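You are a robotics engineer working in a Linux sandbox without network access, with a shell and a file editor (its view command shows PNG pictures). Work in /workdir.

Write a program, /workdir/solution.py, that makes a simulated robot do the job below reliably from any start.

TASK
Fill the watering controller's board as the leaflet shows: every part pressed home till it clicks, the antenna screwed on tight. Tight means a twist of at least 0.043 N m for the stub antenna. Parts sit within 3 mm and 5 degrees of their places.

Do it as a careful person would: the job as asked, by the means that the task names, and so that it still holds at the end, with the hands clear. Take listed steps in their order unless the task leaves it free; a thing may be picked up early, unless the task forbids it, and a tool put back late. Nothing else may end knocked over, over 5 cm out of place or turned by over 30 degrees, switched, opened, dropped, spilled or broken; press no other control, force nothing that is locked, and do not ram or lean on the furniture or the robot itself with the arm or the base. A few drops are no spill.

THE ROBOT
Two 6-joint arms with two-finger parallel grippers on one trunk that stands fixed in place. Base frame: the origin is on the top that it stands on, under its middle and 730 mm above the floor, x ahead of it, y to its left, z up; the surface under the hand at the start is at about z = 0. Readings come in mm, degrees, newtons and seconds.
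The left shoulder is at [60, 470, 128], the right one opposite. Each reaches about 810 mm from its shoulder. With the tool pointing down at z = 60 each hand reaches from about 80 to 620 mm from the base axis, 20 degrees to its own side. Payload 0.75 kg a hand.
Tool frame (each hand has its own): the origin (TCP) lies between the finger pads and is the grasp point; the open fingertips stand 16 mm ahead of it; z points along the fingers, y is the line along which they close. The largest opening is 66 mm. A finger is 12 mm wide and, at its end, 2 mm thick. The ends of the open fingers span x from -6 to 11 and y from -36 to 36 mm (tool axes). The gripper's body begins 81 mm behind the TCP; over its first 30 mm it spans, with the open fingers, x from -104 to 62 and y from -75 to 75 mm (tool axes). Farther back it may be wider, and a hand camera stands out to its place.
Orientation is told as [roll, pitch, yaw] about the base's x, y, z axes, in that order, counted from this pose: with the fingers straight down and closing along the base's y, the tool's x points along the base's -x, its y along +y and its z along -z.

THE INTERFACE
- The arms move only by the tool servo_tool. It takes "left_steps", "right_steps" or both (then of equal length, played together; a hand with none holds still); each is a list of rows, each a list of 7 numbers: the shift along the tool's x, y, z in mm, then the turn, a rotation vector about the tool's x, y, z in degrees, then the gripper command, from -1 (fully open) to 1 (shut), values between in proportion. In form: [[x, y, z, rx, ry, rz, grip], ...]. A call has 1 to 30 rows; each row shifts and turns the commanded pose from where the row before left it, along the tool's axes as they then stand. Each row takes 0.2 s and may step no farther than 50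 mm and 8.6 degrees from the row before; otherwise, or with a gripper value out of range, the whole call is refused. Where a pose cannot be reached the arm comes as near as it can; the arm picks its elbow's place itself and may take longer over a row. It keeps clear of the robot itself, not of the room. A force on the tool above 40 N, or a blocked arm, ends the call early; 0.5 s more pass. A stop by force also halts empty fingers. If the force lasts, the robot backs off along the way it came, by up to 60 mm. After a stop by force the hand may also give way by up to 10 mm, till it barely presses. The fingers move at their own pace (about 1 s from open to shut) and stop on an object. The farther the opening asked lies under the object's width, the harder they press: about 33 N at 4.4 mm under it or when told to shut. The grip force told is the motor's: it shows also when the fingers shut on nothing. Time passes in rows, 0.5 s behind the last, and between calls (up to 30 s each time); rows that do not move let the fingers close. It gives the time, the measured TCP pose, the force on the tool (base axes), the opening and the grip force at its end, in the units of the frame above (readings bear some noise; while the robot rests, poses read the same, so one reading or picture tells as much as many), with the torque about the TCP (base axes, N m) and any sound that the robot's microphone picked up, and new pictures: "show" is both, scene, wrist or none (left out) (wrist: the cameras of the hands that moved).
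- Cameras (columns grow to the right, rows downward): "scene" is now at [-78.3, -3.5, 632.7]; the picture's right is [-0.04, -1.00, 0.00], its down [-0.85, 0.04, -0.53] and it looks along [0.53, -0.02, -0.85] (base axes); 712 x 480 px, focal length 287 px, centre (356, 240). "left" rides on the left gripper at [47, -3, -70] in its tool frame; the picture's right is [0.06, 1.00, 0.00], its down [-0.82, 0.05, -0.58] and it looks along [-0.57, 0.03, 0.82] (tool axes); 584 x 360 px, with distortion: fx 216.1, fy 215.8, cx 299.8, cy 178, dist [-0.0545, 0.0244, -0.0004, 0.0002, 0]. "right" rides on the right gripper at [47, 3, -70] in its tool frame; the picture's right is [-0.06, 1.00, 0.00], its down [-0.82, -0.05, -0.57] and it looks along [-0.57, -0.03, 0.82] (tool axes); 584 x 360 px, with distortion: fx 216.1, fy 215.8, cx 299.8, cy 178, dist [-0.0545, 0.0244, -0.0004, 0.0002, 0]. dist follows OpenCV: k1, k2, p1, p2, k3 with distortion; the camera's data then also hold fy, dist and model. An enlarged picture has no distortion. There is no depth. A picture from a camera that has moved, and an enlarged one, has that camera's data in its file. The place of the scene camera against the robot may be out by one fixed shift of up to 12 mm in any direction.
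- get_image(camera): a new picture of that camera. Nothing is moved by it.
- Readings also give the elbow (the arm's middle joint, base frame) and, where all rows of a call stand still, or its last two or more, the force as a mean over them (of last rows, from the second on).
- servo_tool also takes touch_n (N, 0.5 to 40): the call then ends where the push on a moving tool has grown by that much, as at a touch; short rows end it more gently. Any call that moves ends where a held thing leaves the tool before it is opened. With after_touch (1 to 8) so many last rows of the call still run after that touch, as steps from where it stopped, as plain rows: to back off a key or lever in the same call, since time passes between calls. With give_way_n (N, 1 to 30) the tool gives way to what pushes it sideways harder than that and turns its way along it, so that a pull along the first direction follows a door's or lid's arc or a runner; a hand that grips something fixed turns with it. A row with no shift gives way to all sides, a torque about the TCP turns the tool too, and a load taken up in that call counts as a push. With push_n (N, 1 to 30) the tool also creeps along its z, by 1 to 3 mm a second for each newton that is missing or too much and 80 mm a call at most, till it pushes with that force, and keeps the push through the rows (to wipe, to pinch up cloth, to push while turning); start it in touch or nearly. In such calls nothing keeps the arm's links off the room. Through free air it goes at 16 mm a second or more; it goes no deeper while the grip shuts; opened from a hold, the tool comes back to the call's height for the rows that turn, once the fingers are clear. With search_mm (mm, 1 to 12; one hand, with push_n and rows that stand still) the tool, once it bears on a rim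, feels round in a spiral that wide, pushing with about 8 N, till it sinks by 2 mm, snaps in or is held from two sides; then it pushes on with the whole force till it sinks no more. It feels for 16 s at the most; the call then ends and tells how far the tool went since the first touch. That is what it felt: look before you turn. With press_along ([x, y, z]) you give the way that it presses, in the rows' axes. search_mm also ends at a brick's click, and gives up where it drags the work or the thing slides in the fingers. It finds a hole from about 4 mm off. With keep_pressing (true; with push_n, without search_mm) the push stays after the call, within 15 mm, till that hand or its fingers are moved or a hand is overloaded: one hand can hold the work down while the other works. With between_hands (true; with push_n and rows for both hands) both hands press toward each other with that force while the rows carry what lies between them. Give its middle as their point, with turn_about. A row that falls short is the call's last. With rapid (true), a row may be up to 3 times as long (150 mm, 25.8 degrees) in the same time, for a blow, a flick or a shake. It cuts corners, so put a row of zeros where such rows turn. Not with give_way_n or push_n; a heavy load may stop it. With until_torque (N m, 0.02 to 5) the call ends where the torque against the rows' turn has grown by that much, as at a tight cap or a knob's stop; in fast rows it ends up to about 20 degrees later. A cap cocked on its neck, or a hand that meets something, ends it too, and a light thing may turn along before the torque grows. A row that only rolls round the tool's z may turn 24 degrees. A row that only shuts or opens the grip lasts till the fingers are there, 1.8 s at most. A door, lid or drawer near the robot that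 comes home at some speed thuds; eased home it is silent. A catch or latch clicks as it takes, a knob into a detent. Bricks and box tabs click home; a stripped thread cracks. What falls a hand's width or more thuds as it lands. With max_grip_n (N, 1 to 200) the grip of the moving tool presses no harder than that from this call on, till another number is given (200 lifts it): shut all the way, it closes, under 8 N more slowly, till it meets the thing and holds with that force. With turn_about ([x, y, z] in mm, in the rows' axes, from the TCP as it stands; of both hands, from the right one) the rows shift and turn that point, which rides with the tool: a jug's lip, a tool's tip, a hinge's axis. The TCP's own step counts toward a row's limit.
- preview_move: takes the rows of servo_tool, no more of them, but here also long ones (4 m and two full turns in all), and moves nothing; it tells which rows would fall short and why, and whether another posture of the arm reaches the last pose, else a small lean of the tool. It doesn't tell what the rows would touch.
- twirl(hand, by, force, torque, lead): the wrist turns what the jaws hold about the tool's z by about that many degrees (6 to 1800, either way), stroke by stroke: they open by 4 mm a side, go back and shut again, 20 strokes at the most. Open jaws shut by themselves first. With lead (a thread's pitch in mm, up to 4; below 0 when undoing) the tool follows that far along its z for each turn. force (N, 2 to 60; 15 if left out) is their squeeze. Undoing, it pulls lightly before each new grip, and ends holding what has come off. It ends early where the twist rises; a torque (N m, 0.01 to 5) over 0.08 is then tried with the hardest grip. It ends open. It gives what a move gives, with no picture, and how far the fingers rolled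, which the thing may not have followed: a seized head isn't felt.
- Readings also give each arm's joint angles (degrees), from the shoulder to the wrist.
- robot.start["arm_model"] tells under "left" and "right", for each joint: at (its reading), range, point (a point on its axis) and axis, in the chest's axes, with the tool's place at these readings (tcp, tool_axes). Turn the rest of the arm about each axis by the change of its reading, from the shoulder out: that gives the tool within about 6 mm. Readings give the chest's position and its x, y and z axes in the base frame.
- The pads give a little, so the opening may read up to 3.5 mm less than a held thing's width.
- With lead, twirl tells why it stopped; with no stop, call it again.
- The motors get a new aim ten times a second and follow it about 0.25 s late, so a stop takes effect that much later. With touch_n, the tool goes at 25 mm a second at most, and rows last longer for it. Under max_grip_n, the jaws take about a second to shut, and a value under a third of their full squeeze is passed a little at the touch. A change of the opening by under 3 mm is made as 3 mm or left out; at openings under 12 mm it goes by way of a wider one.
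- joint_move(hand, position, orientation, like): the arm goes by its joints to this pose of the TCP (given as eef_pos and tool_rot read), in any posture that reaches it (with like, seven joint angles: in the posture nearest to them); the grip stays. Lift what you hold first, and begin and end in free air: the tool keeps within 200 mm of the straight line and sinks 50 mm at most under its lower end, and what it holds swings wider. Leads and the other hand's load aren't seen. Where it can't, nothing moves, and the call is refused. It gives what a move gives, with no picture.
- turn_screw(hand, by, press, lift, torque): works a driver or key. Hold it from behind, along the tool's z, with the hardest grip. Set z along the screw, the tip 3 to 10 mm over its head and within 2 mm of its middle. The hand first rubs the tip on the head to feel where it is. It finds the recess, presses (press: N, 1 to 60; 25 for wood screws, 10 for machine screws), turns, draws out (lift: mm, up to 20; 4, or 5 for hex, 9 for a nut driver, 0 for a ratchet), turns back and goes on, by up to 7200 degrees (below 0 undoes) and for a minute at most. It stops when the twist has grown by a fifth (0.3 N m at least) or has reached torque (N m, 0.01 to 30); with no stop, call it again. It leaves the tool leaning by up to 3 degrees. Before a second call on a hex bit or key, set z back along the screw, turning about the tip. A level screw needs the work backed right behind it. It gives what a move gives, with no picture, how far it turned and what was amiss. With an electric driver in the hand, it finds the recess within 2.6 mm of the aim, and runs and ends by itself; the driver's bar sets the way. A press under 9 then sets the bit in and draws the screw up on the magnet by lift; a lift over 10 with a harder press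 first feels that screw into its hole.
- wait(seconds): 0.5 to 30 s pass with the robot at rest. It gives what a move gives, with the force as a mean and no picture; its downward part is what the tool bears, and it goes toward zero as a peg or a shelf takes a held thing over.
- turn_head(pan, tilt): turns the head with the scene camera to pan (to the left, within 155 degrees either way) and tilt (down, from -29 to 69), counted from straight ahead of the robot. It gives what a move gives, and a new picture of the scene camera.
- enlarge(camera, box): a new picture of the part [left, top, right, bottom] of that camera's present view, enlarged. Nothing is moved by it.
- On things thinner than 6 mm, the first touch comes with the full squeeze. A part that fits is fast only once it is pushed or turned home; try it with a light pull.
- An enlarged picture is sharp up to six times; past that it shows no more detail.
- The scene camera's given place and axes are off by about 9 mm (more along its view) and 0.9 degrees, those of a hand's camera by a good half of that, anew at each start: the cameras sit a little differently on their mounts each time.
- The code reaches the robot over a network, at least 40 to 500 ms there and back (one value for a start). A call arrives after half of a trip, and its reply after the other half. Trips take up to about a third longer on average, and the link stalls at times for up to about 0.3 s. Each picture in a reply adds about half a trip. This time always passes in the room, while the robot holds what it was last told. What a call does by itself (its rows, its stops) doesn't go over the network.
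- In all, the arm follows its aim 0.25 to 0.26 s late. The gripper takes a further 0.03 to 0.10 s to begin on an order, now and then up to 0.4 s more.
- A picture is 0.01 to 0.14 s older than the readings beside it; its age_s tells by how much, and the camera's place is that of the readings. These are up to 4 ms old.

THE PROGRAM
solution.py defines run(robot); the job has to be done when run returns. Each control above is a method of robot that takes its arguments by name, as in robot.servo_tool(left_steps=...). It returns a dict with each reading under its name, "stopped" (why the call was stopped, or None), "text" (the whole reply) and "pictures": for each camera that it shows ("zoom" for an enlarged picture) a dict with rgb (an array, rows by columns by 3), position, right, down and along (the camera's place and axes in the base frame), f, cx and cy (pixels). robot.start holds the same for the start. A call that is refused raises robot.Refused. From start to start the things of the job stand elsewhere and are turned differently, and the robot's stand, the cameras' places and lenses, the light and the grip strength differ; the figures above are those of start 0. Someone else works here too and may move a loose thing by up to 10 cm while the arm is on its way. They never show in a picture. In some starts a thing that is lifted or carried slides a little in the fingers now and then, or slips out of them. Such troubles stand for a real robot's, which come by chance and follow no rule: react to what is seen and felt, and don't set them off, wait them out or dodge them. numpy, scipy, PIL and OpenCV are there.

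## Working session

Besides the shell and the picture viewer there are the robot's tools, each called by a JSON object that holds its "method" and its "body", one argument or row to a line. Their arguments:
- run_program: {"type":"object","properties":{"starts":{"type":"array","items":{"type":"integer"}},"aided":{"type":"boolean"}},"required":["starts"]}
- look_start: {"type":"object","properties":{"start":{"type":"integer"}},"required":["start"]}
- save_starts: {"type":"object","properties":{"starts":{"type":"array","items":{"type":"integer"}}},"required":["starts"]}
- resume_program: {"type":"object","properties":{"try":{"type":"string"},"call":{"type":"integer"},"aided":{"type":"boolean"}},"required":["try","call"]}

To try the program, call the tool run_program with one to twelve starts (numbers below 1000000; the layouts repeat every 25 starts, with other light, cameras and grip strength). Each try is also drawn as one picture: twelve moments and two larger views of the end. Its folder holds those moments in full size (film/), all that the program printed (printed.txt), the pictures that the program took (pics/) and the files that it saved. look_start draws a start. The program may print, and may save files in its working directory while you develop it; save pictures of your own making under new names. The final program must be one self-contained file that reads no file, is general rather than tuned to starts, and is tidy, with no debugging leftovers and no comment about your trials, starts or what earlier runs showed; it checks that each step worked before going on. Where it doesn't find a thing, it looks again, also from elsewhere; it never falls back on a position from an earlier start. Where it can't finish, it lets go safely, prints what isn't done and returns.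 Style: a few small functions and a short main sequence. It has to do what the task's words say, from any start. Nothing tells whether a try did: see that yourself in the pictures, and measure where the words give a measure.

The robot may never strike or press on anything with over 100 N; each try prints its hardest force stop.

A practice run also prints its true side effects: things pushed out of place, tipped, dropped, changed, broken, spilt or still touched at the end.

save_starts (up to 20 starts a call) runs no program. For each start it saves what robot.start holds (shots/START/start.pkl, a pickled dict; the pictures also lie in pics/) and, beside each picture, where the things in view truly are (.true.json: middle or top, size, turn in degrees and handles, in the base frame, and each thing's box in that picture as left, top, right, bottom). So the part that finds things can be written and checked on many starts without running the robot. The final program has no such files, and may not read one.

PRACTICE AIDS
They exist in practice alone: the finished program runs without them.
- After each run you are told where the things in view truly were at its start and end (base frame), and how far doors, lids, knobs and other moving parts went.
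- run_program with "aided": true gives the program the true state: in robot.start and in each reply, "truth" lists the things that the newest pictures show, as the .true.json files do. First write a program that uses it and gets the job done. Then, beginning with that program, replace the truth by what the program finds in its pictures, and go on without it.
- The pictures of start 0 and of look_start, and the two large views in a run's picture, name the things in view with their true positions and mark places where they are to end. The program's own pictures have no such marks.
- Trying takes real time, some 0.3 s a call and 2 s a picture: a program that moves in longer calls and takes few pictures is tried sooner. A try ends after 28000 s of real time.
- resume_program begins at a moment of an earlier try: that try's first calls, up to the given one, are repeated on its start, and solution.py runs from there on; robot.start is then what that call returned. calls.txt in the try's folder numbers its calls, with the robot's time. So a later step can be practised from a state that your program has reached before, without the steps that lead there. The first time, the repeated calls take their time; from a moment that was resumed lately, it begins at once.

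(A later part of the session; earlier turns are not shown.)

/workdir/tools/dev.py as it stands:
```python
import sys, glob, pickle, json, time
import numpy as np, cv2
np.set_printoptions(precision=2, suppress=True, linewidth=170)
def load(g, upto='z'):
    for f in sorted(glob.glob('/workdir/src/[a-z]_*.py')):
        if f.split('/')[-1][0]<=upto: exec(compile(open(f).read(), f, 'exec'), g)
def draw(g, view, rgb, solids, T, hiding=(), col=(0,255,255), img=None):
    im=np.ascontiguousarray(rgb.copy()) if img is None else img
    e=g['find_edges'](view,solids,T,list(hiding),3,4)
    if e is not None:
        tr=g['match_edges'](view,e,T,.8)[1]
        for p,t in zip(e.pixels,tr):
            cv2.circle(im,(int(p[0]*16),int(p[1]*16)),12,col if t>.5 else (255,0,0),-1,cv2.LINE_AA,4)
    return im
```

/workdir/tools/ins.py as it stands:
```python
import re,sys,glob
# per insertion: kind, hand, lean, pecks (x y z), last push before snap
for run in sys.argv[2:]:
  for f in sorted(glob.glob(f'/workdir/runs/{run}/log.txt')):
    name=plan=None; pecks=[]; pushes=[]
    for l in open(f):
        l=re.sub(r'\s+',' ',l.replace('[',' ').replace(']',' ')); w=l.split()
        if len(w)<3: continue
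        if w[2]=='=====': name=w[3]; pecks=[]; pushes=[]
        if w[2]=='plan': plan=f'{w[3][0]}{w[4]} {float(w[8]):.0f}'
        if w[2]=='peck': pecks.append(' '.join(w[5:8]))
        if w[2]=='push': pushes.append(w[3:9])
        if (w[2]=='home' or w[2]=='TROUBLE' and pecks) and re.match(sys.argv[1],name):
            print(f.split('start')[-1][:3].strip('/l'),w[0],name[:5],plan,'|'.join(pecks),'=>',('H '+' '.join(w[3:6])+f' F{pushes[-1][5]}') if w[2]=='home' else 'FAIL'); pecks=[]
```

```bash
cd /workdir && cat src/c_vision.py exp/debug.py; cat tools/lg.sh tools/sub.py
```

```text
# ---------------------------------------------------------------- pictures

CONTRAST = np.float32([0.6, 0.6, 1, 0])  # how much each of a pixel's tones counts toward an edge


class View:
    """A picture without distortion, its colours balanced so that the bench is a grey of 1."""

    def __init__(self, picture, grey):
        self.picture, self.grey = picture, grey
        self.f, self.centre = picture['f'], np.array([picture['cx'] - 0.5, picture['cy'] - 0.5])
        self.rgb = picture['rgb'].astype(np.float32) / np.float32(grey)
        self.size = np.array(self.rgb.shape[1::-1])
        self.rough = roughness(self.rgb)
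        self.tones = self.softened(0.7)

    def softened(self, blur):
        return np.dstack([tones(cv2.GaussianBlur(self.rgb, (0, 0), blur)), self.rough])

    def around(self, point, radius):
        """The part of the picture near a point, balanced on the bench right there."""
        low, high = (np.clip(self.pixels(point) + way * radius * self.f / point[2], 10 + 10 * way,
                             self.size - 10 + 10 * way).astype(int) for way in (-1, 1))
        rgb = self.picture['rgb'][low[1]:high[1], low[0]:high[0]]
        cx, cy = self.centre + 0.5 - low
        return View(dict(self.picture, rgb=rgb, cx=cx, cy=cy), bench_grey(rgb, self.grey))

    def pixels(self, points):
        points = np.asarray(points, float)
        return self.centre + self.f * points[..., :2] / np.maximum(points[..., 2:], 1)

    def rays(self, pixels):
        flat = (np.asarray(pixels, float) - self.centre) / self.f
        return unit(np.concatenate([flat, np.ones_like(flat[..., :1])], -1))

    def shows(self, pixels, margin=0):
        return ((pixels >= margin) & (pixels <= self.size - 1 - margin)).all(-1)


def sampled(image, pixels):
    return cv2.remap(image, np.float32(pixels), None, cv2.INTER_LINEAR, borderMode=cv2.BORDER_REPLICATE)


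def camera_pose(picture):
    axes = np.c_[picture['right'], picture['down'], picture['along']]
    return pose(picture['position'], Rotation.from_matrix(axes).as_matrix())


def tones(rgb):
    """Two chroma values and the logarithm of the brightness."""
    r, g, b = np.moveaxis(np.float32(rgb), -1, 0)
    level = (r + g + b) / 3 + 0.12
    return np.stack([(r - g) / level, (r + g - 2 * b) / (np.float32(1.732) * level), np.log(level / 1.12)], -1)


def roughness(rgb):
    """The strength of fine detail, as a multiple of the picture's grain."""
    light = np.log(rgb.mean(2) + np.float32(0.12))
    detail = cv2.GaussianBlur(light, (0, 0), 0.6) - cv2.GaussianBlur(light, (0, 0), 1.6)
    strength = cv2.GaussianBlur(abs(detail), (0, 0), 1.8)
    return strength / max(np.percentile(strength[::3, ::3], 25), 0.002)


def bench_grey(rgb, usual=None):
    """The colour of the plain surfaces in a picture; the usual one where there are too few."""
    pixels = np.float32(rgb[::3, ::3]).reshape(-1, 3) + 1
    balanced = pixels if usual is None else pixels / usual
    level = balanced.mean(1)
    plain = (np.ptp(balanced, axis=1) < 0.4 * level) & (level > np.percentile(level, 35))
    return np.median(pixels[plain], axis=0) if usual is None or plain.mean() > 0.25 else usual


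def likeness(tone, colour):
    """How well these tones suit a surface of that colour, from 0 to 1, in shade or glare."""
    strength, light = np.hypot(tone[..., 0], tone[..., 1]), tone[..., 2]
    if colour in FINISHES:
        return sigmoid(FINISHES[colour] * (tone[..., 3] - 2.8) / 0.4) * sigmoid((0.35 - strength) / 0.05)
    if colour in GREYS:
        low, high, tinge, least = GREYS[colour]
        like = sigmoid((light - low) / 0.1) * sigmoid((high - light) / 0.1) * sigmoid((tinge - strength) / 0.05)
        return np.maximum(like, least * sigmoid((max(tinge, 0.3) - strength) / 0.05))
    hue, weakest, spread = HUES[colour]
    weakest = np.maximum(weakest * np.exp(-1.6 * np.maximum(light + 0.5, 0)), 0.13)
    off = (np.degrees(np.arctan2(tone[..., 1], tone[..., 0])) - hue + 180) % 360 - 180
    return sigmoid((strength - weakest) / (0.2 * weakest)) * np.exp(-0.5 * (off / spread) ** 4)


# ---------------------------------------------------------------- fitting shapes to edges

@dataclass
class Edges:
    """Marks on a shape's visible edges, and the evidence for an edge on a line across each."""
    points: np.ndarray
    pixels: np.ndarray
    normals: np.ndarray
    evidence: np.ndarray
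    weight: np.ndarray
    source: np.ndarray


def visible_marks(view, solids, cam_thing, hiding, spacing):
    """Marks on the edges that the camera sees, with the solids on their inner and outer side."""
    eye, found = inv(cam_thing)[:3, 3], []
    for k, s in enumerate(solids):
        middle = apply(cam_thing, s.middle)
        if s.marked and view.shows(view.pixels(middle), -1.5 * view.f * s.radius / max(middle[2], 1)):
            gap = spacing * norm(middle) / view.f
            edge, share = s.marks(gap)
            points, way = s.along(edge, share)
            facing = (s.sides[edge] * (eye - points)[:, None]).sum(2) > 0
            sharp = (s.sides[edge].prod(1).sum(1) < 0.5) & (s.colour != 'line')
            keep = facing.any(1) & (sharp | ~facing.all(1))
            found.append(np.c_[points, way, s.sides[edge].sum(1), np.minimum(norm(way, axis=1) / gap, 1),
                               np.full(len(edge), k), edge, share][keep])
    found = np.vstack(found) if found else np.zeros((0, 13))
    found = found[view.shows(view.pixels(apply(cam_thing, found[:, :3])), 3)]
    points, way = found[:, :3], unit(found[:, 3:6])
    sight = unit(points - eye)
    out = unit(np.cross(sight, way))
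    out *= np.where((out * found[:, 6:9]).sum(1) < 0, -1, 1)[:, None]
    far = norm(points - eye, axis=1)
    everything = solids + moved(hiding, inv(cam_thing))
    aside = out * 1.5 / view.f
    first, depth = cast(everything, eye, np.vstack([sight, unit(sight - aside), unit(sight + aside)]))
    first, depth = first.reshape(3, -1), depth.reshape(3, -1)
    keep = (depth[0] > far - 0.15) & (first[1:] < len(solids)).all(0)
    return found[keep], out[keep], first[1, keep], first[2, keep]


def find_edges(view, solids, cam_thing, hiding, reach, spacing):
    found, out, inner, outer = visible_marks(view, solids, cam_thing, hiding, spacing)
    if len(found) < 8:
        return None
    points = found[:, :3]
    pixels = view.pixels(apply(cam_thing, points))
    tangents = unit(view.pixels(apply(cam_thing, points + 0.1 * unit(found[:, 3:6]))) - pixels)
    normals = tangents[:, ::-1] * [1, -1]
    outward = view.pixels(apply(cam_thing, points + 0.1 * out)) - pixels
    normals *= np.where((normals * outward).sum(1) < 0, -1, 1)[:, None]
    line = pixels[:, None] + np.arange(-reach - 3, reach + 4)[None, :, None] * normals[:, None]
    tone = sum(sampled(view.tones, line + side * tangents[:, None]) for side in (-1.5, 0, 1.5)) / 3

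    def across(values, by):
        return values[:, 3 + by:values.shape[1] - 3 + by]

    def suits(solid_index, by):
        result = np.zeros((len(points), 2 * reach + 1))
        for colour in set(colours[solid_index]) - {None, 'line'}:
            rows = colours[solid_index] == colour
            result[rows] = likeness(across(tone, by)[rows], colour)
        return result

    colours = np.array([s.colour for s in solids] + [None])
    step = norm((across(tone, 1) - across(tone, -1)) * CONTRAST, axis=2)
    inside, outside = suits(inner, -3), np.where(outer[:, None] < 0, 1 - 0.7 * suits(inner, 3), suits(outer, 3))
    crease = colours[inner] == colours[outer]
    evidence = step / (step + 0.08) * (0.25 + 0.75 * inside) * (0.4 + 0.6 * outside)
    printed = colours[found[:, 10].astype(int)] == 'line'
    light = tone[..., 2]
    ridge = np.maximum(across(light, 0) - np.maximum(across(light, -3), across(light, 3)), 0)
    evidence[printed] = (ridge / (ridge + 0.25))[printed]
    sharpness = np.where(printed[:, None], across(light, 0), step)
    peak = (sharpness >= np.roll(sharpness, 1, 1)) & (sharpness > np.roll(sharpness, -1, 1))
    before, after = np.roll(sharpness, 1, 1), np.roll(sharpness, -1, 1)
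    exact = np.arange(-reach, reach + 1) + np.clip(
        0.5 * (before - after) / np.minimum(before - 2 * sharpness + after, -1e-6), -0.5, 0.5)
    peak[:, [0, -1]] = False
    weight = found[:, 9] * np.where(crease & ~printed, 0.35, 1)
    return Edges(points, pixels, normals, np.stack([evidence * peak * view.shows(across(line, 0)), exact]),
                 weight, found[:, 10:])


def match_edges(view, edges, cam_thing, blur):
    """For each mark the likeliest edge: the miss in pixels, its trust, and the miss's slopes."""
    points = apply(cam_thing, edges.points)
    miss = edges.evidence[1] - ((view.pixels(points) - edges.pixels) * edges.normals).sum(1)[:, None]
    trust = edges.evidence[0] ** 2 * np.exp(-0.5 * (miss / blur) ** 2)
    rows, best = np.arange(len(points)), trust.argmax(1)
    pull = np.c_[edges.normals, -(edges.normals * points[:, :2]).sum(1) / points[:, 2]] * view.f / points[:, 2:]
    slopes = np.c_[pull, np.radians(np.cross(points - cam_thing[:3, 3], pull))]
    return miss[rows, best], trust[rows, best] / (trust[rows, best] + 0.04), slopes


@dataclass
class Fit:
    pose: np.ndarray
    score: float = 0.0
    marks: float = 0.0
    spread: np.ndarray = field(default_factory=lambda: 1e4 * np.eye(6))  # covariance of `offset`
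    merit: float = 0.0


def doubt(shift, turn, up=UP, height=None, tilt=None):
    """What is known of a pose beforehand: to so many mm and degrees, and better against `up`."""
    along, prior = np.outer(up, up), np.zeros((6, 6))
    prior[:3, :3] = along / (height or shift) ** 2 + (np.eye(3) - along) / shift ** 2
    prior[3:, 3:] = along / turn ** 2 + (np.eye(3) - along) / (tilt or turn) ** 2
    return prior


def fit(view, solids, guess, reach, prior, hiding=(), spacing=7):
    """Refine a pose in the camera's frame; its edges may lie up to `reach` pixels off."""
    T, hiding = guess, list(hiding)
    for reach in [r for r in (reach, reach // 2) if r > 4] + [4, 3]:
        edges = find_edges(view, solids, T, hiding, reach, spacing)
        if edges is None:
            return Fit(guess)
        for blur in np.maximum(reach * np.array([0.6, 0.45, 0.35, 0.25]), 0.8):
            miss, trust, slopes = match_edges(view, edges, T, blur)
            weight = trust * edges.weight / (1 + (miss / blur) ** 2) / blur ** 2 * 0.25
            normal = slopes.T @ (slopes * weight[:, None]) + prior
            step = np.linalg.solve(normal, slopes.T @ (weight * miss) - prior @ offset(T, guess))
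            T = pose(T[:3, 3] + step[:3], rot(step[3:]) @ T[:3, :3])
    trust = match_edges(view, edges, T, 0.8)[1]
    return Fit(T, np.average(trust, weights=edges.weight), edges.weight.sum(), inv(normal))


# ---------------------------------------------------------------- searching

def edge_directions(image, faint):
    """Cosine and sine of twice each edge's direction; edges under `faint` fade out."""
    gx, gy = (np.atleast_3d(cv2.Sobel(image, cv2.CV_32F, *order, scale=0.25)) for order in ((1, 0), (0, 1)))
    xx, yy, xy = (gx * gx).sum(2), (gy * gy).sum(2), (gx * gy).sum(2)
    return (xx - yy) / (xx + yy + faint ** 2), 2 * xy / (xx + yy + faint ** 2)


class Patch:
    """A coarse cut-out of a view, against which a shape is tried in many poses."""

    def __init__(self, view, point, radius, grain=1.0):
        self.view, self.step = view, max(grain * view.f / point[2], 1.0)
        ticks = np.arange(-int(radius / grain), int(radius / grain) + 1) * self.step
        self.grid = view.pixels(point) + np.stack(np.meshgrid(ticks, ticks), -1)
        self.tones = sampled(view.softened(0.4 * self.step), self.grid)
        self.known = np.float32(view.shows(self.grid))
        self.votes = {}
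        self.lines = [line * self.known for line in edge_directions(self.tones * CONTRAST, 0.1)]

    def hide(self, solids):
        first = cast(solids, np.zeros(3), self.view.rays(self.grid).reshape(-1, 3))[0]
        self.known *= first.reshape(self.known.shape) < 0
        self.lines = [line * self.known for line in self.lines]

    def vote(self, colour):
        if colour not in self.votes:
            like = likeness(self.tones, colour)
            common = np.average(like, weights=self.known + 1e-6)
            self.votes[colour] = np.float32(np.log((0.9 * like + 0.1) / (0.9 * max(common, 0.2) + 0.1)) * self.known)
        return self.votes[colour]

    def scores(self, solids, cam_thing):
        """The shape's score at every shift within the patch, and where in that it stands now."""
        view = self.view
        corners = view.pixels(apply(cam_thing, np.vstack([s.corners for s in solids])))
        low = np.clip((corners.min(0) - self.grid[0, 0]) / self.step - 1, 0, len(self.grid) - 2).astype(int)
        high = np.clip((corners.max(0) - self.grid[0, 0]) / self.step + 3, low + 2, len(self.grid)).astype(int)
        pixels = self.grid[low[1]:high[1], low[0]:high[0]]
        thing_cam = inv(cam_thing)
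        first = cast(solids, thing_cam[:3, 3], view.rays(pixels).reshape(-1, 3) @ thing_cam[:3, :3].T)[0]
        colours = sorted({s.colour for s in solids})
        drawn = np.array([colours.index(s.colour) for s in solids] + [-1])[first].reshape(pixels.shape[:2])
        areas = np.float32(drawn[..., None] == np.arange(len(colours)))
        layers = [(self.vote(c), areas[..., k]) for k, c in enumerate(colours)]
        layers += [(3 * seen, line) for seen, line in zip(self.lines, edge_directions(areas, 0.4))]
        return sum(cv2.matchTemplate(seen, drawing, cv2.TM_CCORR) for seen, drawing in layers), low

    def score(self, solids, cam_thing):
        scores, (column, row) = self.scores(solids, cam_thing)
        return scores[row, column]

    def best_place(self, solids, cam_thing):
        """Slide the shape over the patch: the best score, and the pose carried to that place."""
        scores, now = self.scores(solids, cam_thing)
        _, score, _, place = cv2.minMaxLoc(scores)
        centre = self.view.pixels(cam_thing[:3, 3])
        swing = turn_onto(*self.view.rays([centre, centre + (place - now) * self.step]))
        return score, pose(turn=swing) @ cam_thing
import pickle, time, traceback
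np.set_printoptions(precision=1, suppress=True, linewidth=250)
STATE=dict(rig=None,n=0,calls=0,t0=time.time())
def tilt_of(T): return float(np.degrees(np.arccos(np.clip(T[2,2],-1,1))))
def txt(r): return ' | '.join(l for l in r['text'].split('\n') if not l.startswith(('left_','right_','left joints','right joints','left elbow','right elbow','chest','head','time','stops so','truth')))[:500]
def _fmt(a):
    if isinstance(a,(float,np.floating)): return f'{a:.2f}'
    if isinstance(a,(list,tuple)) and len(a) and not isinstance(a[0],str): return str(np.array(a,float))
    return str(a)
def note(*a,pic=None):
    rig=STATE['rig']; tag=''
    if pic is not None:
        STATE['n']+=1; tag=f" #{STATE['n']}"; v=pic[0]; im=np.ascontiguousarray(v.picture['rgb'].copy())
        pickle.dump(dict(pic=dict(v.picture,rgb=cv2.imencode('.png',im)[1]),grey=v.grey,pose=pic[2],tag=a[0],name=STATE.get('name'),cams={h:(x.camera,x.mount,x.reading('finger_gap')) for h,x in STATE.get('arms',{}).items() if not x.parked}),open(f"v{STATE['n']:03d}.pkl",'wb'))
        e=find_edges(v,pic[1],pic[2],list(pic[3]) if len(pic)>3 else [],3,5)
        if e is not None:
            for p,t in zip(e.pixels,match_edges(v,e,pic[2],.8)[1]): cv2.circle(im,(int(p[0]*16),int(p[1]*16)),12,(0,255,255) if t>.5 else (255,0,0),-1,cv2.LINE_AA,4)
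        cv2.putText(im,tag,(3,18),0,.6,(255,255,0),2); cv2.imwrite(f"v{STATE['n']:03d}.jpg",im[...,::-1])
    if a[0]=='=====': STATE['name']=a[1]
    with open('log.txt','a') as f: f.write(f"{STATE['calls']} {rig.readings['time'] if rig else 0:.0f}s "+' '.join(map(_fmt,a))+tag+'\n')
    if a[0]=='TROUBLE': STATE.setdefault('troubles',[]).append(f"{STATE['calls']}:{STATE.get('name','')[:5]}:{str(a[1])[:60]}")
_call=Rig.call
def _spy(self,name,**k):
    STATE['rig']=self; r=_call(self,name,**k); STATE['calls']+=1
    t=txt(r) if name in('servo_tool','joint_move') else ''
    if r['stopped'] or 'heard' in t or 'short' in t: note('  reply',name,t)
    return r
Rig.call=_spy
_binit=Bench.__init__
def _bi(self,rig): _binit(self,rig); STATE['arms']={a.hand:a for a in self.arms}; STATE['bench']=self
Bench.__init__=_bi
_follow=Arm.follow
def _fl(self,path):
    q0,a0=self.q,self.aim; _follow(self,path)
    if self.aim is not None: STATE.setdefault('servo',[]).append((STATE['calls'],self.side,q0,a0,np.array(path),self.aim,self.trail.copy(),self.q,self.part is not None))
Arm.follow=_fl
_run=run
def run(robot):
    try: _run(robot)
    except Exception: note('CRASH',traceback.format_exc()); print(traceback.format_exc()[-600:])
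    pickle.dump(STATE.get('servo'),open('servo.pkl','wb'))
    print('seated',len(STATE['bench'].seated),'real',round(time.time()-STATE['t0']),STATE.get('troubles',[])[:8])
#!/bin/bash
# lg.sh RUN FROM TO [exclude regex]
awk -v a=$2 -v b=$3 '$1+0>=a && $1+0<=b' runs/$1/log.txt | sed 's/  */ /g; s/\[ /[/g; s/terminal block/term/g' | grep -v -E " (${4:-zzz}) " | cut -d' ' -f1,3- | cut -c1-${W:-150}
def sub(f,a,b,n=1):
    f=f if '/' in f else [x for x in __import__('glob').glob(f'/workdir/src/{f}_*.py')][0]
    s=open(f).read(); assert a in s,(f,a); open(f,'w').write(s.replace(a,b) if n==0 else s.replace(a,b,n))
```

```bash
cd /workdir && for s in 32 35 36 39 41 44; do echo "== $s"; grep -E "TROUBLE|CRASH" runs/019_start$s/log.txt | cut -c1-130; tail -1 runs/019_start$s/log.txt | cut -c1-100; done; ls runs/019_start32 | grep -v '^v'
```

```text
== 32
336 560s TROUBLE the fingers did not close well on the wireless board
386 635s TROUBLE there is no way to take the soil board
391 642s TROUBLE there is no way to take the soil board
396 649s TROUBLE there is no way to take the soil board
401 656s TROUBLE there is no way to take the soil board
406 663s TROUBLE there is no way to take the soil board
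406 663s TROUBLE there is no way to take the soil board
== 35
119 223s TROUBLE the terminal block does not go into its socket
219 416s TROUBLE the terminal block did not click
262 541s TROUBLE no steady view of the terminal block
320 636s TROUBLE the terminal block does not go into its socket
370 758s TROUBLE no steady view of the terminal block
413 843s TROUBLE stopped in row 2 (right hand): the force on the tool passed its limit at 40 N (the readings are from after the st
420 858s TROUBLE in recover stopped in row 2 (right hand): the force on the tool passed its limit at 40 N (the readings are from a
430 898s TROUBLE the terminal block is not where it was seen
512 1057s TROUBLE the fuse did not click
878 1702s TROUBLE the knob is not where it was seen
946 1834s TROUBLE there is no way to take the knob
952 1852s TROUBLE there is no way to take the knob
957 1861s TROUBLE there is no way to take the knob
962 1869s TROUBLE there is no way to take the knob
967 1877s TROUBLE there is no way to take the knob
967 1877s TROUBLE there is no way to take the knob
== 36
86 150s TROUBLE the terminal block did not click
384 622s TROUBLE the relay has not stayed on its seat
400 651s TROUBLE stopped in row 3 (right hand): the force on the tool passed its limit at 40 N (the readings are from after the st
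403 655s TROUBLE in recover stopped (right hand): the force on the tool passed its limit at 40 N (the readings are from after the 
405 657s TROUBLE stopped (right hand): the force on the tool passed its limit at 40 N (the readings are from after the stop); the 
408 661s TROUBLE in recover stopped (right hand): the force on the tool passed its limit at 40 N (the readings are from after the 
410 663s TROUBLE stopped (right hand): the force on the tool passed its limit at 40 N (the readings are from after the stop); the 
413 667s TROUBLE in recover stopped (right hand): the force on the tool passed its limit at 40 N (the readings are from after the 
415 670s TROUBLE stopped (right hand): the force on the tool passed its limit at 40 N (the readings are from after the stop); the 
418 674s TROUBLE in recover stopped (right hand): the force on the tool passed its limit at 40 N (the readings are from after the 
420 676s   reply joint_move stopped (right hand): the force on the tool passed its limit at 40 N (th
== 39
183 318s TROUBLE the terminal block did not click
238 423s TROUBLE the place is out of reach
273 482s TROUBLE there is no way to take the fuse
278 491s TROUBLE there is no way to take the fuse
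283 497s TROUBLE there is no way to take the fuse
288 504s TROUBLE there is no way to take the fuse
293 510s TROUBLE there is no way to take the fuse
293 510s TROUBLE there is no way to take the fuse
== 41
160 295s TROUBLE the terminal block did not click
306 524s TROUBLE the relay has not stayed on its seat
311 538s TROUBLE there is no way to take the relay
316 552s TROUBLE there is no way to take the relay
326 593s TROUBLE the relay is not where it was seen
341 626s TROUBLE stopped in row 3 (left hand): the force on the tool passed its limit at 40 N (the readings are from after the sto
344 631s TROUBLE in recover stopped (left hand): the force on the tool passed its limit at 40 N (the readings are from after the s
346 634s   reply joint_move stopped (left hand): the force on the tool passed its limit at 40 N (the
== 44
59 132s TROUBLE the terminal block has turned in the fingers
145 287s TROUBLE the terminal block does not go into its socket
182 362s TROUBLE the way leads out of reach
203 404s TROUBLE the terminal block has turned in the fingers
267 508s TROUBLE the terminal block does not go into its socket
274 527s put [-0.2  0.2 -0.2  0.1 -0.  -0.1] [ 2.1 -0.2  4.3]
calls.txt
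film
film.png
log.txt
pics
printed.txt
servo.pkl
solution.py
```

```bash
cd /workdir && python tools/ins.py 'term|fuse' '019_*' | cut -c1-220 | head -70
```

```text
32 87 termi l76 40 0.4 0.6 4.3 => H 0.3 0.4 1.3 F18.7
32 117 termi l81 50 -1.5 -0. 8.3|0.1 0.2 4.9 => H 0.3 -0.2 0.7 F18.4
32 141 termi r81 50 -0.3 -0. 3.9 => H -0.1 -0.2 0.6 F13.6
32 180 termi r39 50 0. 0.4 5.6 => H -0.4 0.4 0.1 F17.3
32 216 fuse r337 40 0.6 -0.3 4.8 => H 0.8 -0.4 -0.4 F13.5
35 119 termi l186 40 1. 0.7 6.9|0.6 1.4 7.|1.9 0.6 7.7|0.4 0.6 6.7|0.8 2.3 7.1|0.5 0.3 6.9 => FAIL
35 171 termi l76 40 -1.1 -0.3 7.4|-0. -2. 3. => H -0.2 -0. -0.4 F21.6
35 219 termi l150 50 0. -1.9 1.8 => FAIL
35 320 termi l76 40 -0.5 -0.3 6.3|-0.6 -0.7 6.8|0.2 -0.4 6.5|-0.7 -1.1 6.9|-0.7 -0.4 6.7|-0.8 -0.5 6.3 => FAIL
35 349 termi l169 0 -0.1 -0. 4.8 => H -0. 0.1 0.2 F19.4
35 393 termi l59 0 0. -0. 4.9 => H 0.3 0.2 -0.1 F21.2
35 469 termi r76 40 -0.2 0.2 1.7 => H -0. 0.1 0.4 F18.6
35 512 fuse r155 40 0.5 -0.9 6.3 => FAIL
35 539 fuse r47 0 -0.2 0.2 7. => H -0.3 0.2 -0.3 F14.1
36 86 termi l76 40 -0.6 0.4 6. => FAIL
36 118 termi r191 50 -0.4 -0.1 5.4 => H -0.2 0.1 0.9 F20.
36 157 termi l76 40 0.4 0.3 5.8 => H 0.5 -0.1 0.7 F15.1
36 202 termi r150 50 2.1 -0.3 8.2|-0.2 -0.4 4. => H -0.1 -0.9 0.2 F14.3
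36 233 termi l63 10 -1.1 -1.4 7.9|0.1 0.2 4.6 => H 0.1 -0.2 0.8 F14.
36 273 fuse r155 40 -0.2 0.2 5.6 => H -0. 0. 0.3 F15.
39 105 termi l186 40 2.8 1.6 8.8|0.4 0.2 7.2|1.2 0.6 7.7|-0.4 -0.2 4.7 => H 0.2 -0.2 0.6 F18.4
39 130 termi r151 50 -0.6 -0.5 1.8 => H -0.4 0.2 -0.1 F22.2
39 183 termi l76 40 -1. -0.9 7.5|-0. 1. 5.8 => FAIL
39 223 termi r81 50 0.9 0. 7.4|-0.2 0.4 1.7 => H -0.3 0.5 0.6 F18.6
39 266 termi l185 40 -0.2 -0.1 5. => H 0.4 -0.2 0.8 F20.8
41 72 termi l81 50 0.1 0. 5.6 => H 0.1 0. 1.2 F17.1
41 114 termi l76 40 0.5 -2.3 2.2 => H 0.1 -0.6 -0.8 F28.9
41 160 termi r76 40 0.6 -0. 5.8 => FAIL
41 188 termi r41 50 0.1 0.6 4. => H 0.2 0.4 -0.6 F14.7
41 212 termi r59 0 -0.2 0. 5.1 => H 0.3 0.2 0.4 F19.9
41 270 fuse r47 0 0.3 -0.1 7.7|1.6 -1.3 9.|2.3 -0.8 9.4|0.2 0. 5.7 => H 0.3 -0.2 0.3 F9.9
44 145 termi l59 0 -0. -0.5 6.7|-0.5 -0.4 7.|-0.5 -0.1 6.9|-1.3 0.2 8.|-0. 0.5 7.5|-0.8 -1.2 7.8 => FAIL
44 267 termi l76 40 -1.4 -1. 7.7|-2.2 -0.3 8.4|-0. -1.2 8.1|-1.8 -0.7 8.8|-0.9 0.2 7.|-2.9 -1.6 8.8 => FAIL
```

```bash
cd /workdir && W=170 tools/lg.sh 019_start44 30 150 "step|found|sight 0|board"; cat tools/mont.py
```

```text
30 sight 0.76
32 sight 0.85
34 sight 0.83
36 sight 0.79
38 sight 0.77
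38 calibrated right [11. -5.7 0.9 0.7 0.1 -0. -0.6 2.3 -1.9 2. 0.3 2.8 -0.2 -0. -0.1] 0.74
49 ===== term [-112. 72.] [309.4 178.1 17.4]
49 plan left 81 20.00 lean 39.95 50.00 to [347.9 92.8 24. ] 0.00 cost 8.93
51 sight term 0.80 464.22 moved [0.2 -0.3 -0.9] 1.31 tilt 89.39 drop -1.00 #1
51 plan left 81 20.00 lean 39.39 50.00 to [347.9 92.8 24. ] 0.00 cost 6.85
54 at part [-0.2 0.8 -0.4]
55 gripped 18.80 20.00 [-0. 1.2 -0.9]
57 held 0.75 [-0.6 -0.1 -0.5 0.7 -0.1 0.1] gap 18.80 #2
59 held 0.77 [0.5 -0.1 -0.8 0.1 0.2 0.1] gap 18.80 #3
59 seat 0.74 199.32 [-1.3 -0.1 0.1 0. 0.5 -0.2] #4
59 TROUBLE the term has turned in the fingers
63 held 0.87 [-0.7 0.2 0.4 -0.4 -1.4 -0.1] gap 18.80 #5
65 put [0.4 -0.5 -0.9 -0.2 -0.2 0.2] [2.3 0.1 4.2]
68 ===== term [-112. 72.] [400.8 117. 17.3]
68 plan left 28 20.00 lean 10.08 10.00 to [368.7 264.9 17.2] 90.00 cost 13.52
71 sight term 0.88 710.41 moved [-0.9 0.2 -0.8] 0.98 tilt 90.89 drop -1.00 #6
71 plan left 28 20.00 lean 10.90 10.00 to [368.7 264.9 17.2] 90.00 cost 11.65
74 at part [-0.1 0.1 0.1]
75 gripped 18.80 20.00 [-1.3 -0.7 -1.2]
77 held 0.88 [-0.4 -0. -1.1 -0.1 1.1 -0.3] gap 18.80 #7
79 held 0.84 [0.2 -0.1 -0.4 1.1 -0.2 0.5] gap 18.80 #8
81 put [2.6 -4.1 10. -0.8 -0.9 -0.1] [-2.7 0.8 25.1]
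84 ===== term [-112. 72.] [374. 274. 17.2]
84 plan left 186 20.00 lean 50.00 40.00 to [347.9 92.8 24. ] 0.00 cost 5.59
87 sight term 0.00 0.00 moved [-17.2 -57.2 0. ] 6.59 tilt 95.88 drop -1.25 #9
90 sight term 0.88 852.29 moved [0.3 -16.2 4.3] 90.20 tilt 0.48 drop -0.50 #10
90 plan left 59 20.00 lean 0.48 0.00 to [347.9 92.8 24. ] 0.00 cost 0.89
92 sight term 0.84 583.11 moved [-0.7 -0.4 0.1] 1.34 tilt 0.30 drop 0.25 #11
92 plan left 59 20.00 lean 0.30 0.00 to [347.9 92.8 24. ] 0.00 cost -1.11
95 at part [-0.7 -0.7 0. ]
96 gripped 18.80 20.00 [-0.3 0.1 -0.5]
98 held 0.88 [0.5 -0.3 0.8 0.7 0.2 0.4] gap 18.80 #12
101 held 0.76 [-0.1 0.1 0.1 -0.3 -0.1 -0.1] gap 18.80 #13
101 seat 0.75 468.33 [-1.1 0.1 0.2 -0.2 0.3 -0. ] #14
103 held 0.79 [0.1 -0.1 -0.2 0.3 -0.1 0.4] gap 18.80 #15
103 seat 0.72 410.13 [0.1 -0.3 -0.1 -0. 0. 0. ] #16
107 peck [0. 0.] [-0. -0.5 6.7 -0.3 0.1 0.1] [-1.6 2. 13.3]
110 held 0.78 [0. 0.1 0.2 -0.2 0.3 -0.1] gap 18.80 #17
110 seat 0.74 442.54 [0.1 0.1 -0.2 -0. 0. 0. ] #18
114 peck [0. 0.] [-0.5 -0.4 7. -0.3 0.1 -0.2] [0.2 -0.2 13.1]
117 held 0.80 [-0.1 0.1 0.2 -0.4 -0. -0.1] gap 18.80 #19
117 seat 0.71 409.47 [-0.1 0.1 -0. -0. -0. -0.1] #20
121 peck [0.7 0. ] [-0.5 -0.1 6.9 -0.1 0.3 -0.2] [0.7 -1. 12.4]
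124 held 0.80 [0. 0.1 -0.1 -0.3 0.1 -0.2] gap 18.80 #21
124 seat 0.72 420.43 [0.2 -0.2 -0.2 0. -0. 0.1] #22
128 peck [-0.7 0. ] [-1.3 0.2 8. 0. -0.1 -0.2] [-0.5 0.3 14.4]
131 held 0.77 [0.1 -0.1 -0.3 0.3 -0.3 0.2] gap 18.80 #23
131 seat 0.72 397.83 [-0. 0.4 0.1 0. 0. -0. ] #24
135 peck [0. 0.7] [-0. 0.5 7.5 -0.2 0.3 0.3] [0.4 -1.6 15.1]
138 held 0.83 [0.2 -0.1 -0.3 0.4 0.2 -0. ] gap 18.80 #25
138 seat 0.71 405.48 [-0.1 -0.4 0.2 -0. -0. -0. ] #26
142 peck [0. -0.7] [-0.8 -1.2 7.8 -0.5 0.2 0. ] [-0.3 0.4 15. ]
145 held 0.78 [-0.2 -0. 0.3 0. -0.4 0.3] gap 18.80 #27
145 seat 0.73 412.79 [-0.1 -0. 0.1 -0. 0. -0. ] #28
145 TROUBLE the term does not go into its socket
149 held 0.86 [0.4 -0.1 -0.6 0.2 0.3 -0.2] gap 18.80 #29
import sys
from PIL import Image, ImageDraw
def mont(files, out, cols, scale=1.0, label=False):
    ims=[Image.open(f).convert('RGB') if isinstance(f,str) else Image.fromarray(f) for f in files]
    ims=[i.resize((int(i.width*scale),int(i.height*scale)),Image.LANCZOS) for i in ims]
    w=max(i.width for i in ims);h=max(i.height for i in ims)
    rows=(len(ims)+cols-1)//cols
    M=Image.new('RGB',(w*cols,h*rows))
    for k,i in enumerate(ims):
        if label and isinstance(files[k],str): ImageDraw.Draw(i).text((2,2),files[k].split('/')[-1],fill=(255,255,0))
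        M.paste(i,(k%cols*w,k//cols*h))
    M.save(out)
if __name__=='__main__':
    mont(sys.argv[4:],sys.argv[1],int(sys.argv[2]),float(sys.argv[3]),True)
```

```bash
cd /workdir && python tools/mont.py tmp/m.png 2 1.0 runs/019_start44/v0{12,15,16,10}.jpg
```

```text
(no output)
```

View /workdir/tmp/m.png

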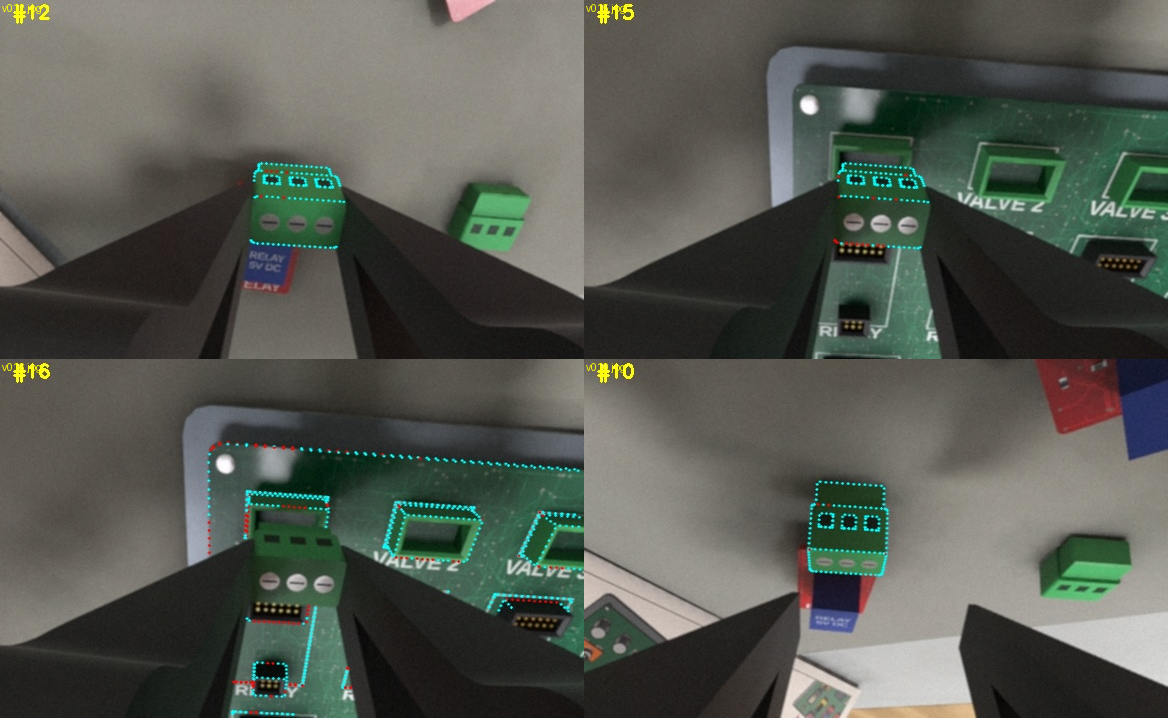

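```bash
cd /workdir && W=170 tools/lg.sh 019_start39 225 293 "step|push"; echo; W=170 tools/lg.sh 019_start32 322 392 "step|push|held|seat"; grep found runs/019_start39/log.txt | cut -c1-100 | head -24
```

```text
227 check 0.88 0.92 [0. 0.1 0.8 -0.5 -0.1 -0. ] #45
227 ===== term [20. 72.] [420. 226. 21.6]
227 plan left 75 20.00 lean 40.00 40.00 to [397.6 -105.8 24. ] 0.00 cost 6.83
231 sight term 0.77 476.54 moved [2.1 4. -0.4] 0.76 tilt 0.24 drop -0.50 #46
231 plan left 75 20.00 lean 39.76 40.00 to [397.6 -105.8 24. ] 0.00 cost 4.82
235 at part [-0.2 0.5 1.1]
236 gripped 18.70 20.00 [-0.4 0.5 1.2]
238 held 0.92 [3.1 -0.1 4.7 0.1 13.6 0.1] gap 18.70 #47
238 TROUBLE the place is out of reach
242 held 0.92 [-0.3 0. 0.4 0.1 -0.3 -0.1] gap 18.70 #48
244 put [0.1 0.4 -1.6 -0.1 0.1 -0.1] [1.2 -1.3 3.3]
247 ===== term [20. 72.] [420. 226. 21.6]
247 plan left 185 20.00 lean 40.00 40.00 to [397.6 -105.8 24. ] 0.00 cost 6.84
249 sight term 0.88 635.30 moved [3.2 4.6 0.1] 0.65 tilt 0.50 drop 0.00 #49
249 plan left 185 20.00 lean 40.49 40.00 to [397.6 -105.8 24. ] 0.00 cost 4.86
252 at part [-0.8 -0.8 -0.3]
253 gripped 18.70 20.00 [-0.4 -0.4 -0.2]
255 held 0.72 [-0.5 -0. -0.3 0.1 -0.6 -0.1] gap 18.70 #50
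257 held 0.80 [-1.5 0.1 1.3 -0.3 -0.8 0. ] gap 18.70 #51
257 seat 0.81 211.25 [0.2 -0. -0.4 0.1 -0. -0. ] #52
259 held 0.71 [-0. 0.1 0. -0.5 0.1 -0.1] gap 18.70 #53
259 seat 0.80 215.08 [-0.2 -0.1 0.4 0. 0.1 0. ] #54
262 peck [0. 0.] [-0.2 -0.1 5. 0.2 -0.1 -0.2] [10.4 -29.7 -2.7]
266 reply servo_tool heard: snap
266 home [0.4 -0.2 0.8 -0.4 -0.3 0.6]
270 check 0.86 0.91 [0.1 0.1 0.3 0.3 -0.3 0.7] #55
270 ===== fuse [64. 72.] [198.2 -382.9 17.9]
273 sight fuse 0.87 700.86 moved [0.2 -0.4 -0.6] 38.17 tilt 115.28 drop 1.75 #56
273 TROUBLE there is no way to take the fuse
276 ===== fuse [64. 72.] [198.4 -383.3 15.6]
278 sight fuse 0.88 750.96 moved [0.2 0.1 0.6] 0.47 tilt 115.11 drop 0.75 #57
278 TROUBLE there is no way to take the fuse
281 ===== fuse [64. 72.] [198.6 -383.2 15.4]
283 sight fuse 0.88 766.00 moved [0.2 0. 0.7] 0.16 tilt 115.04 drop 0.75 #58
283 TROUBLE there is no way to take the fuse
286 ===== fuse [64. 72.] [198.7 -383.1 15.4]
288 sight fuse 0.88 766.61 moved [-0.3 -0.1 0.7] 0.07 tilt 114.99 drop 0.75 #59
288 TROUBLE there is no way to take the fuse
291 ===== fuse [64. 72.] [198.5 -383.2 15.4]
293 sight fuse 0.82 572.76 moved [0.1 0.1 0.8] 0.15 tilt 114.85 drop 0.75 #60
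293 TROUBLE there is no way to take the fuse

325 reply servo_tool heard: snap
325 home [-0.6 0.2 0.8 -0.3 1.2 -0.2]
329 check 0.68 0.83 [-0.4 0.1 1.4 0. -0.7 0.3] #73
329 ===== wireless board [108. 24.] [137.7 -100.8 9.2]
329 plan right 43 17.00 lean 0.89 0.00 to [288.9 -128.4 24. ] 0.00 cost 0.72
331 sight wireless board 0.72 758.12 moved [-0.7 1.1 0.9] 0.81 tilt 0.78 drop 1.00 #74
331 plan right 43 17.00 lean 0.78 0.00 to [288.9 -128.4 24. ] 0.00 cost -1.28
335 at part [-0.4 -0.8 -1.4]
336 gripped 24.80 17.00 [-0.4 -0.9 -1.7]
336 TROUBLE the fingers did not close well on the wireless board
339 ===== wireless board [108. 24.] [137. -99.7 9.2]
339 plan right 73 22.00 lean 0.78 0.00 to [288.9 -128.4 24. ] 0.00 cost 1.17
341 sight wireless board 0.75 748.15 moved [0.6 -0.4 0.7] 0.41 tilt 0.38 drop 0.75 #75
341 plan right 73 22.00 lean 0.38 0.00 to [288.9 -128.4 24. ] 0.00 cost -0.83
344 at part [0.5 0.9 -0.4]
345 gripped 21.00 22.00 [0.4 0.8 -0.7]
354 peck [0. 0.] [-0.3 -0.4 5.3 -0. -0.2 0.1] [-0.4 1.5 4.2]
357 reply servo_tool heard: snap
357 home [-0.4 0.2 0.7 0.1 0.7 0.2]
361 check 0.63 0.86 [0.2 0. 2.1 -0.3 1.1 0.2] #81
361 ===== power module [64. 26.] [274.1 -215.8 22.6]
361 plan right 58 16.00 lean 0.31 0.00 to [290.1 -84.4 24. ] 0.00 cost 0.18
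363 sight power module 0.75 1083.84 moved [-0.2 0.8 1. ] 0.49 tilt 0.37 drop 1.00 #82
363 plan right 58 16.00 lean 0.37 0.00 to [290.1 -84.4 24. ] 0.00 cost -1.82
366 at part [-0.7 1.2 0.5]
367 gripped 14.70 16.00 [-1.2 0.6 -0.8]
376 peck [0. 0.] [-0.3 0.1 4.9 0. -0.1 -0.1] [0.2 1.3 4.2]
379 reply servo_tool heard: snap
379 home [-0.4 -0.4 0.7 0.1 0.5 -0.4]
383 check 0.58 0.67 [-0.1 0. -0.2 0.4 0.2 0.2] #88
383 ===== soil board [-17. -50.] [147.7 368.3 15. ]
386 sight soil board 0.76 483.34 moved [1. 2.4 -3.7] 1.23 tilt 60.59 drop -23.50 #89
386 TROUBLE there is no way to take the soil board
389 ===== soil board [-17. -50.] [148.7 370.8 11.3]
391 sight soil board 0.76 508.22 moved [-0.1 -0.2 -0.4] 0.26 tilt 60.56 drop -24.00 #90
391 TROUBLE there is no way to take the soil board
49 66s found display [ 163.7 -298.8    8.4] 0.60 0.91 1708.59
49 66s found relay [301.7 229.3  23.1] 0.36 0.88 1420.14
49 66s found relay [495.6  99.1  23. ] 0.32 0.89 1403.12
49 66s found relay [466.1  42.3  23.1] 0.28 0.85 1377.66
49 66s found main controller [163.6  93.7   9.3] 0.86 0.77 1279.95
49 66s found power module [ 308.6 -289.4   22.6] 0.67 0.85 1273.14
49 66s found relay [331.  311.4  17.9] 18.13 0.88 1213.03
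49 66s found clock board [159.9 230.2   9.2] 1.27 0.85 1067.72
49 66s found alarm [ 164.7 -164.7    9.4] 0.31 0.90 921.54
49 66s found terminal block [ 373.  -275.3   17.4] 89.38 0.77 649.06
49 66s found terminal block [423.1  95.   17.4] 91.36 0.78 630.96
49 66s found terminal block [505.4 -38.6  17.4] 90.71 0.77 602.70
49 66s found terminal block [448.2 -30.6  17.2] 90.25 0.79 562.93
49 66s found holder [ 406.3 -404.9   44.8] 1.18 0.82 1998.18
49 66s found wireless board [ 306.7 -388.6   20.1] 0.53 0.85 1179.88
49 66s found soil board [188.2 310.4   9.6] 0.48 0.86 589.05
49 66s found fuse [ 198.2 -382.9   17.9] 98.43 0.60 478.11
49 66s found knob [ 488.2 -198.4   19.2] 0.46 0.71 245.43
49 66s found knob [ 410.9 -479.6   19.2] 0.60 0.66 219.91
```

```bash
cd /workdir && cat tools/replay.py tmp/t_plan2.py tmp/t_k23.py; ls runs/019_start39/pics | tail -5
```

```text
import sys,os,re; sys.path.insert(0,'/workdir/tools')
from dev import *
from mont import mont
load(globals(),'k')
LOG=[]
def note(*a,pic=None): LOG.append(a)
def tilt_of(T): return float(np.degrees(np.arccos(np.clip(T[2,2],-1,1))))
def pic(f):
    j=json.load(open(f)); j['rgb']=np.ascontiguousarray(cv2.imread(f.replace('.json','.png'))[...,::-1]); return j
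class FakeArm(Arm):
    def __init__(s,hand): s.hand,s.side=hand,SIDES[hand]; s.base,s.zero,s.local,s.parked=np.eye(4),np.zeros(6),np.eye(4),True; s.part=s.held=None; s.mount=pose((47,0,-70),np.array([[0,1,0],[-.82,0,-.572],[-.572,0,.82]]).T)
class FakeRig:
    def __init__(s,run):
        fs=[f for f in sorted(glob.glob(f'/workdir/runs/{run}/pics/*.json'),key=lambda f:int(f.split('/')[-1].split('_')[0]))][:90]
        js=[json.load(open(f)) for f in fs]; keep=[(f,j) for f,j in zip(fs,js) if j['position'][2]>500]
        s.greys={'scene':bench_grey(pic(keep[0][0])['rgb'])}
        k=next(i for i in range(len(keep)) if all('zoom' in f for f,_ in keep[i:i+7]))
        s.q=[f for f,_ in keep[k-1:k+7]]
    def call(s,name,**k): return dict(pictures=dict(scene=pic(s.q.pop(0))))
    def zoom(s,*a): return View(pic(s.q.pop(0)),s.greys['scene'])
def bench_of(run,name='terminal block'):
    b=object.__new__(Bench); b.rig=FakeRig(run); b.arms=[FakeArm(h) for h in SIDES]
    b.camera=b.board=b.mat=b.fell_at=None; b.loose,b.seated,b.fixtures,b.mistaken=[],[],[],[]
    b.survey(name); return b
def getv(f):
    d=pickle.load(open(f,'rb')); return d,View(dict(d['pic'],rgb=cv2.imdecode(d['pic']['rgb'],1)),d['grey'])
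exec(open('/workdir/tools/replay.py').read())
def bench_from(run):
    b=object.__new__(Bench); b.arms=[FakeArm(h) for h in SIDES]; b.seated=[]; b.mistaken=[]
    b.board,b.mat,fx,parts=pickle.load(open(f'tmp/bench_{run}.pkl','rb')); b.fixtures=[Solid(c,'dark') for c in fx]; b.loose=[Part(*p) for p in parts]; return b
def play(b,tag):
    out=[]; t=time.time()
    for name,kind in KINDS.items():
        for place in kind.seats:
            goals=[b.board@pose((*place,kind.sits),rot([0,0,a])) for a in kind.turns]
            for part in sorted([p for p in b.loose if p.name==name],key=lambda p:-p.middle[1]):
                s=''; p0=part.middle
                try:
                    for _ in range(5):
                        LOG.clear(); m=Planner(b.arms,b.terrain(part),part,goals).first_move(lambda a,g:0); s+=f'{m.arm.hand[0]}{LOG[-1][-1]:.0f}'
                        if m.final: break
                        part.pose=m.target
                    if len(s)>3 or float(s[1:])>6: out.append(f'{name[:4]}:{s}')
                    break
                except Trouble: out.append(f'{name[:4]}FAIL{s}{p0[:2].round()}')
            b.loose.remove(part); b.seated.append(Part(name,pose((*place,kind.sits))))
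    print(tag,round(time.time()-t),'s',' '.join(out),flush=True)
if __name__=='__main__':
    for run in sys.argv[1:]: play(bench_from(run),run)
exec(open('/workdir/tmp/t_plan2.py').read().split("if __name__")[0])
print({n:[(round(tilt_of(r)),round(m)) for r,m in KINDS[n].rests] for n in ('terminal block','fuse','knob','antenna')})
b=bench_from('016_start23'); part=min(b.lying('knob'),key=lambda p:p.middle[1])
print(apply(inv(b.mat),part.middle))
for n in (10,11):
    d,v=getv(f'runs/016_start23/v{n:03d}.pkl'); cam=d['cams']['right'][0]
    part.pose=twin(part.kind,cam@d['pose'],part.pose); print(part.pose[:3,2],part.middle)
    t=b.terrain(part); c=grip_costs(b.arms,t,'knob',part.pose); ok=np.flatnonzero(np.isfinite(c[1]))
    print(sorted({(round(np.degrees(np.arccos(-grips('knob')[k].pose[2,2]))),round(180-tilt_of(part.pose@grips('knob')[k].pose))) for k in ok}))
322_zoom.png
327_zoom.json
327_zoom.png
332_zoom.json
332_zoom.png
```

```bash
cd /workdir && python tools/mont.py tmp/m.png 3 0.9 runs/019_start39/v0{57,47,46}.jpg runs/019_start32/v0{89,74}.jpg $(ls runs/019_start35/v*.jpg | tail -1); W=170 tools/lg.sh 019_start35 860 952 "step|push"
```

```text
862 peck [0. 0.] [-0. -0.2 4.5 -0.3 0. -0. ] [-6.8 -13.1 0.2]
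866 reply servo_tool heard: snap
866 home [-0.1 0.2 0.1 0.3 0.1 -0. ]
870 check 0.57 0.90 [-0. -0. 0.1 -0.2 -0.4 0. ] #219
870 ===== knob [82. -68.] [204.9 386.4 13.4]
873 sight knob 0.00 0.00 moved [16.6 6.9 0. ] 5.76 tilt 96.48 drop -7.75 #220
875 sight knob 0.25 37.37 moved [24.3 -1.8 0.3] 83.65 tilt 21.81 drop -8.50 #221
878 sight knob 0.46 80.32 moved [15.4 2.8 4.3] 136.73 tilt 51.37 drop -5.75 #222
878 TROUBLE the knob is not where it was seen
881 ===== knob [82. -68.] [459.5 -22.8 19.4]
881 plan right 1372 18.29 lean 9.94 10.00 to [258.2 -35.8 31.5] 0.00 cost 0.95
884 sight knob 0.70 193.55 moved [0.9 0.8 0.1] 0.74 tilt 0.88 drop 0.00 #223
884 plan right 1372 18.29 lean 10.57 10.00 to [258.2 -35.8 31.5] 0.00 cost -1.06
887 at part [-0. -0.4 -0.3]
888 gripped 16.30 18.29 [-2.3 1.2 -1.8]
890 held 0.78 [-3.5 0.3 -0.1 -1.6 -8.3 -0.5] gap 16.30 #224
894 held 0.70 [0.7 -0.4 -1.9 1.1 -2. 1.3] gap 16.30 #225
894 seat 0.82 463.87 [0.5 -0.3 0.2 -0. -0.1 -0. ] #226
896 held 0.69 [0. -0.3 0.2 -0. 0.9 0.1] gap 16.30 #227
896 seat 0.83 401.57 [0. 0. 0.5 0.2 0. 0. ] #228
900 peck [0. 0.] [-1.6 0.2 8.4 0.2 0.5 0.2] [1.8 6.6 14.3]
903 held 0.72 [0.1 0.1 -0.3 0.7 -0.3 -0. ] gap 16.30 #229
903 seat 0.83 395.48 [-0.3 -0.2 -0.3 -0.1 -0.1 -0. ] #230
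907 peck [0. 0.] [-2.2 -0.1 8.9 0.1 0.4 -0.1] [-0.3 0. 13.2]
910 held 0.72 [-1.6 0.1 0.3 -0.3 -1.2 0.4] gap 16.30 #231
910 seat 0.82 421.75 [0.2 0.1 -0.2 0. 0. -0. ] #232
914 peck [0.7 0. ] [-0.9 -0.2 9. 0.8 0.5 0.3] [0.6 3.7 16. ]
917 held 0.66 [-3.5 0.4 -1.7 -1.3 -15.1 -0.8] gap 16.30 #233
917 seat 0.85 377.28 [-0. 0.1 0.3 0. -0. 0. ] #234
921 peck [-0.7 0. ] [-2.7 0.1 9.8 0.3 0.3 0.3] [-1.1 -2.6 15.7]
924 held 0.73 [6.1 -0.3 2.4 0.2 26.9 1. ] gap 16.30 #235
924 seat 0.86 352.02 [-0.4 0.1 -0.5 0. 0.6 0.2] #236
928 peck [0. 0.7] [0.3 -0.6 2.5 -0.2 0.1 0.3] [2.1 3.9 5.1]
931 reply servo_tool heard: snap
931 home [-0.1 -0.5 -2.3 -0.2 -0.2 0. ]
935 check 0.73 0.00 [0. 0. 0. 0. 0. -0.] #237
938 board 0.76 [327. 45.7 24.4]
944 found knob [404. -254.6 33.9] 75.90 0.67 154.19
944 ===== knob [118. -68.] [404. -254.6 33.9]
944 plan right 1351 18.29 lean 25.94 50.00 to [404. -176. 11.2] 0.00 cost 9.83
946 sight knob 0.75 79.80 moved [-5.5 -9.8 -1.6] 88.84 tilt 90.73 drop -3.50 #238
946 TROUBLE there is no way to take the knob
949 ===== knob [118. -68.] [398.5 -264.5 35.7]
952 sight knob 0.77 191.05 moved [10.3 -4.6 0. ] 4.29 tilt 86.63 drop -0.25 #239
952 TROUBLE there is no way to take the knob
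```

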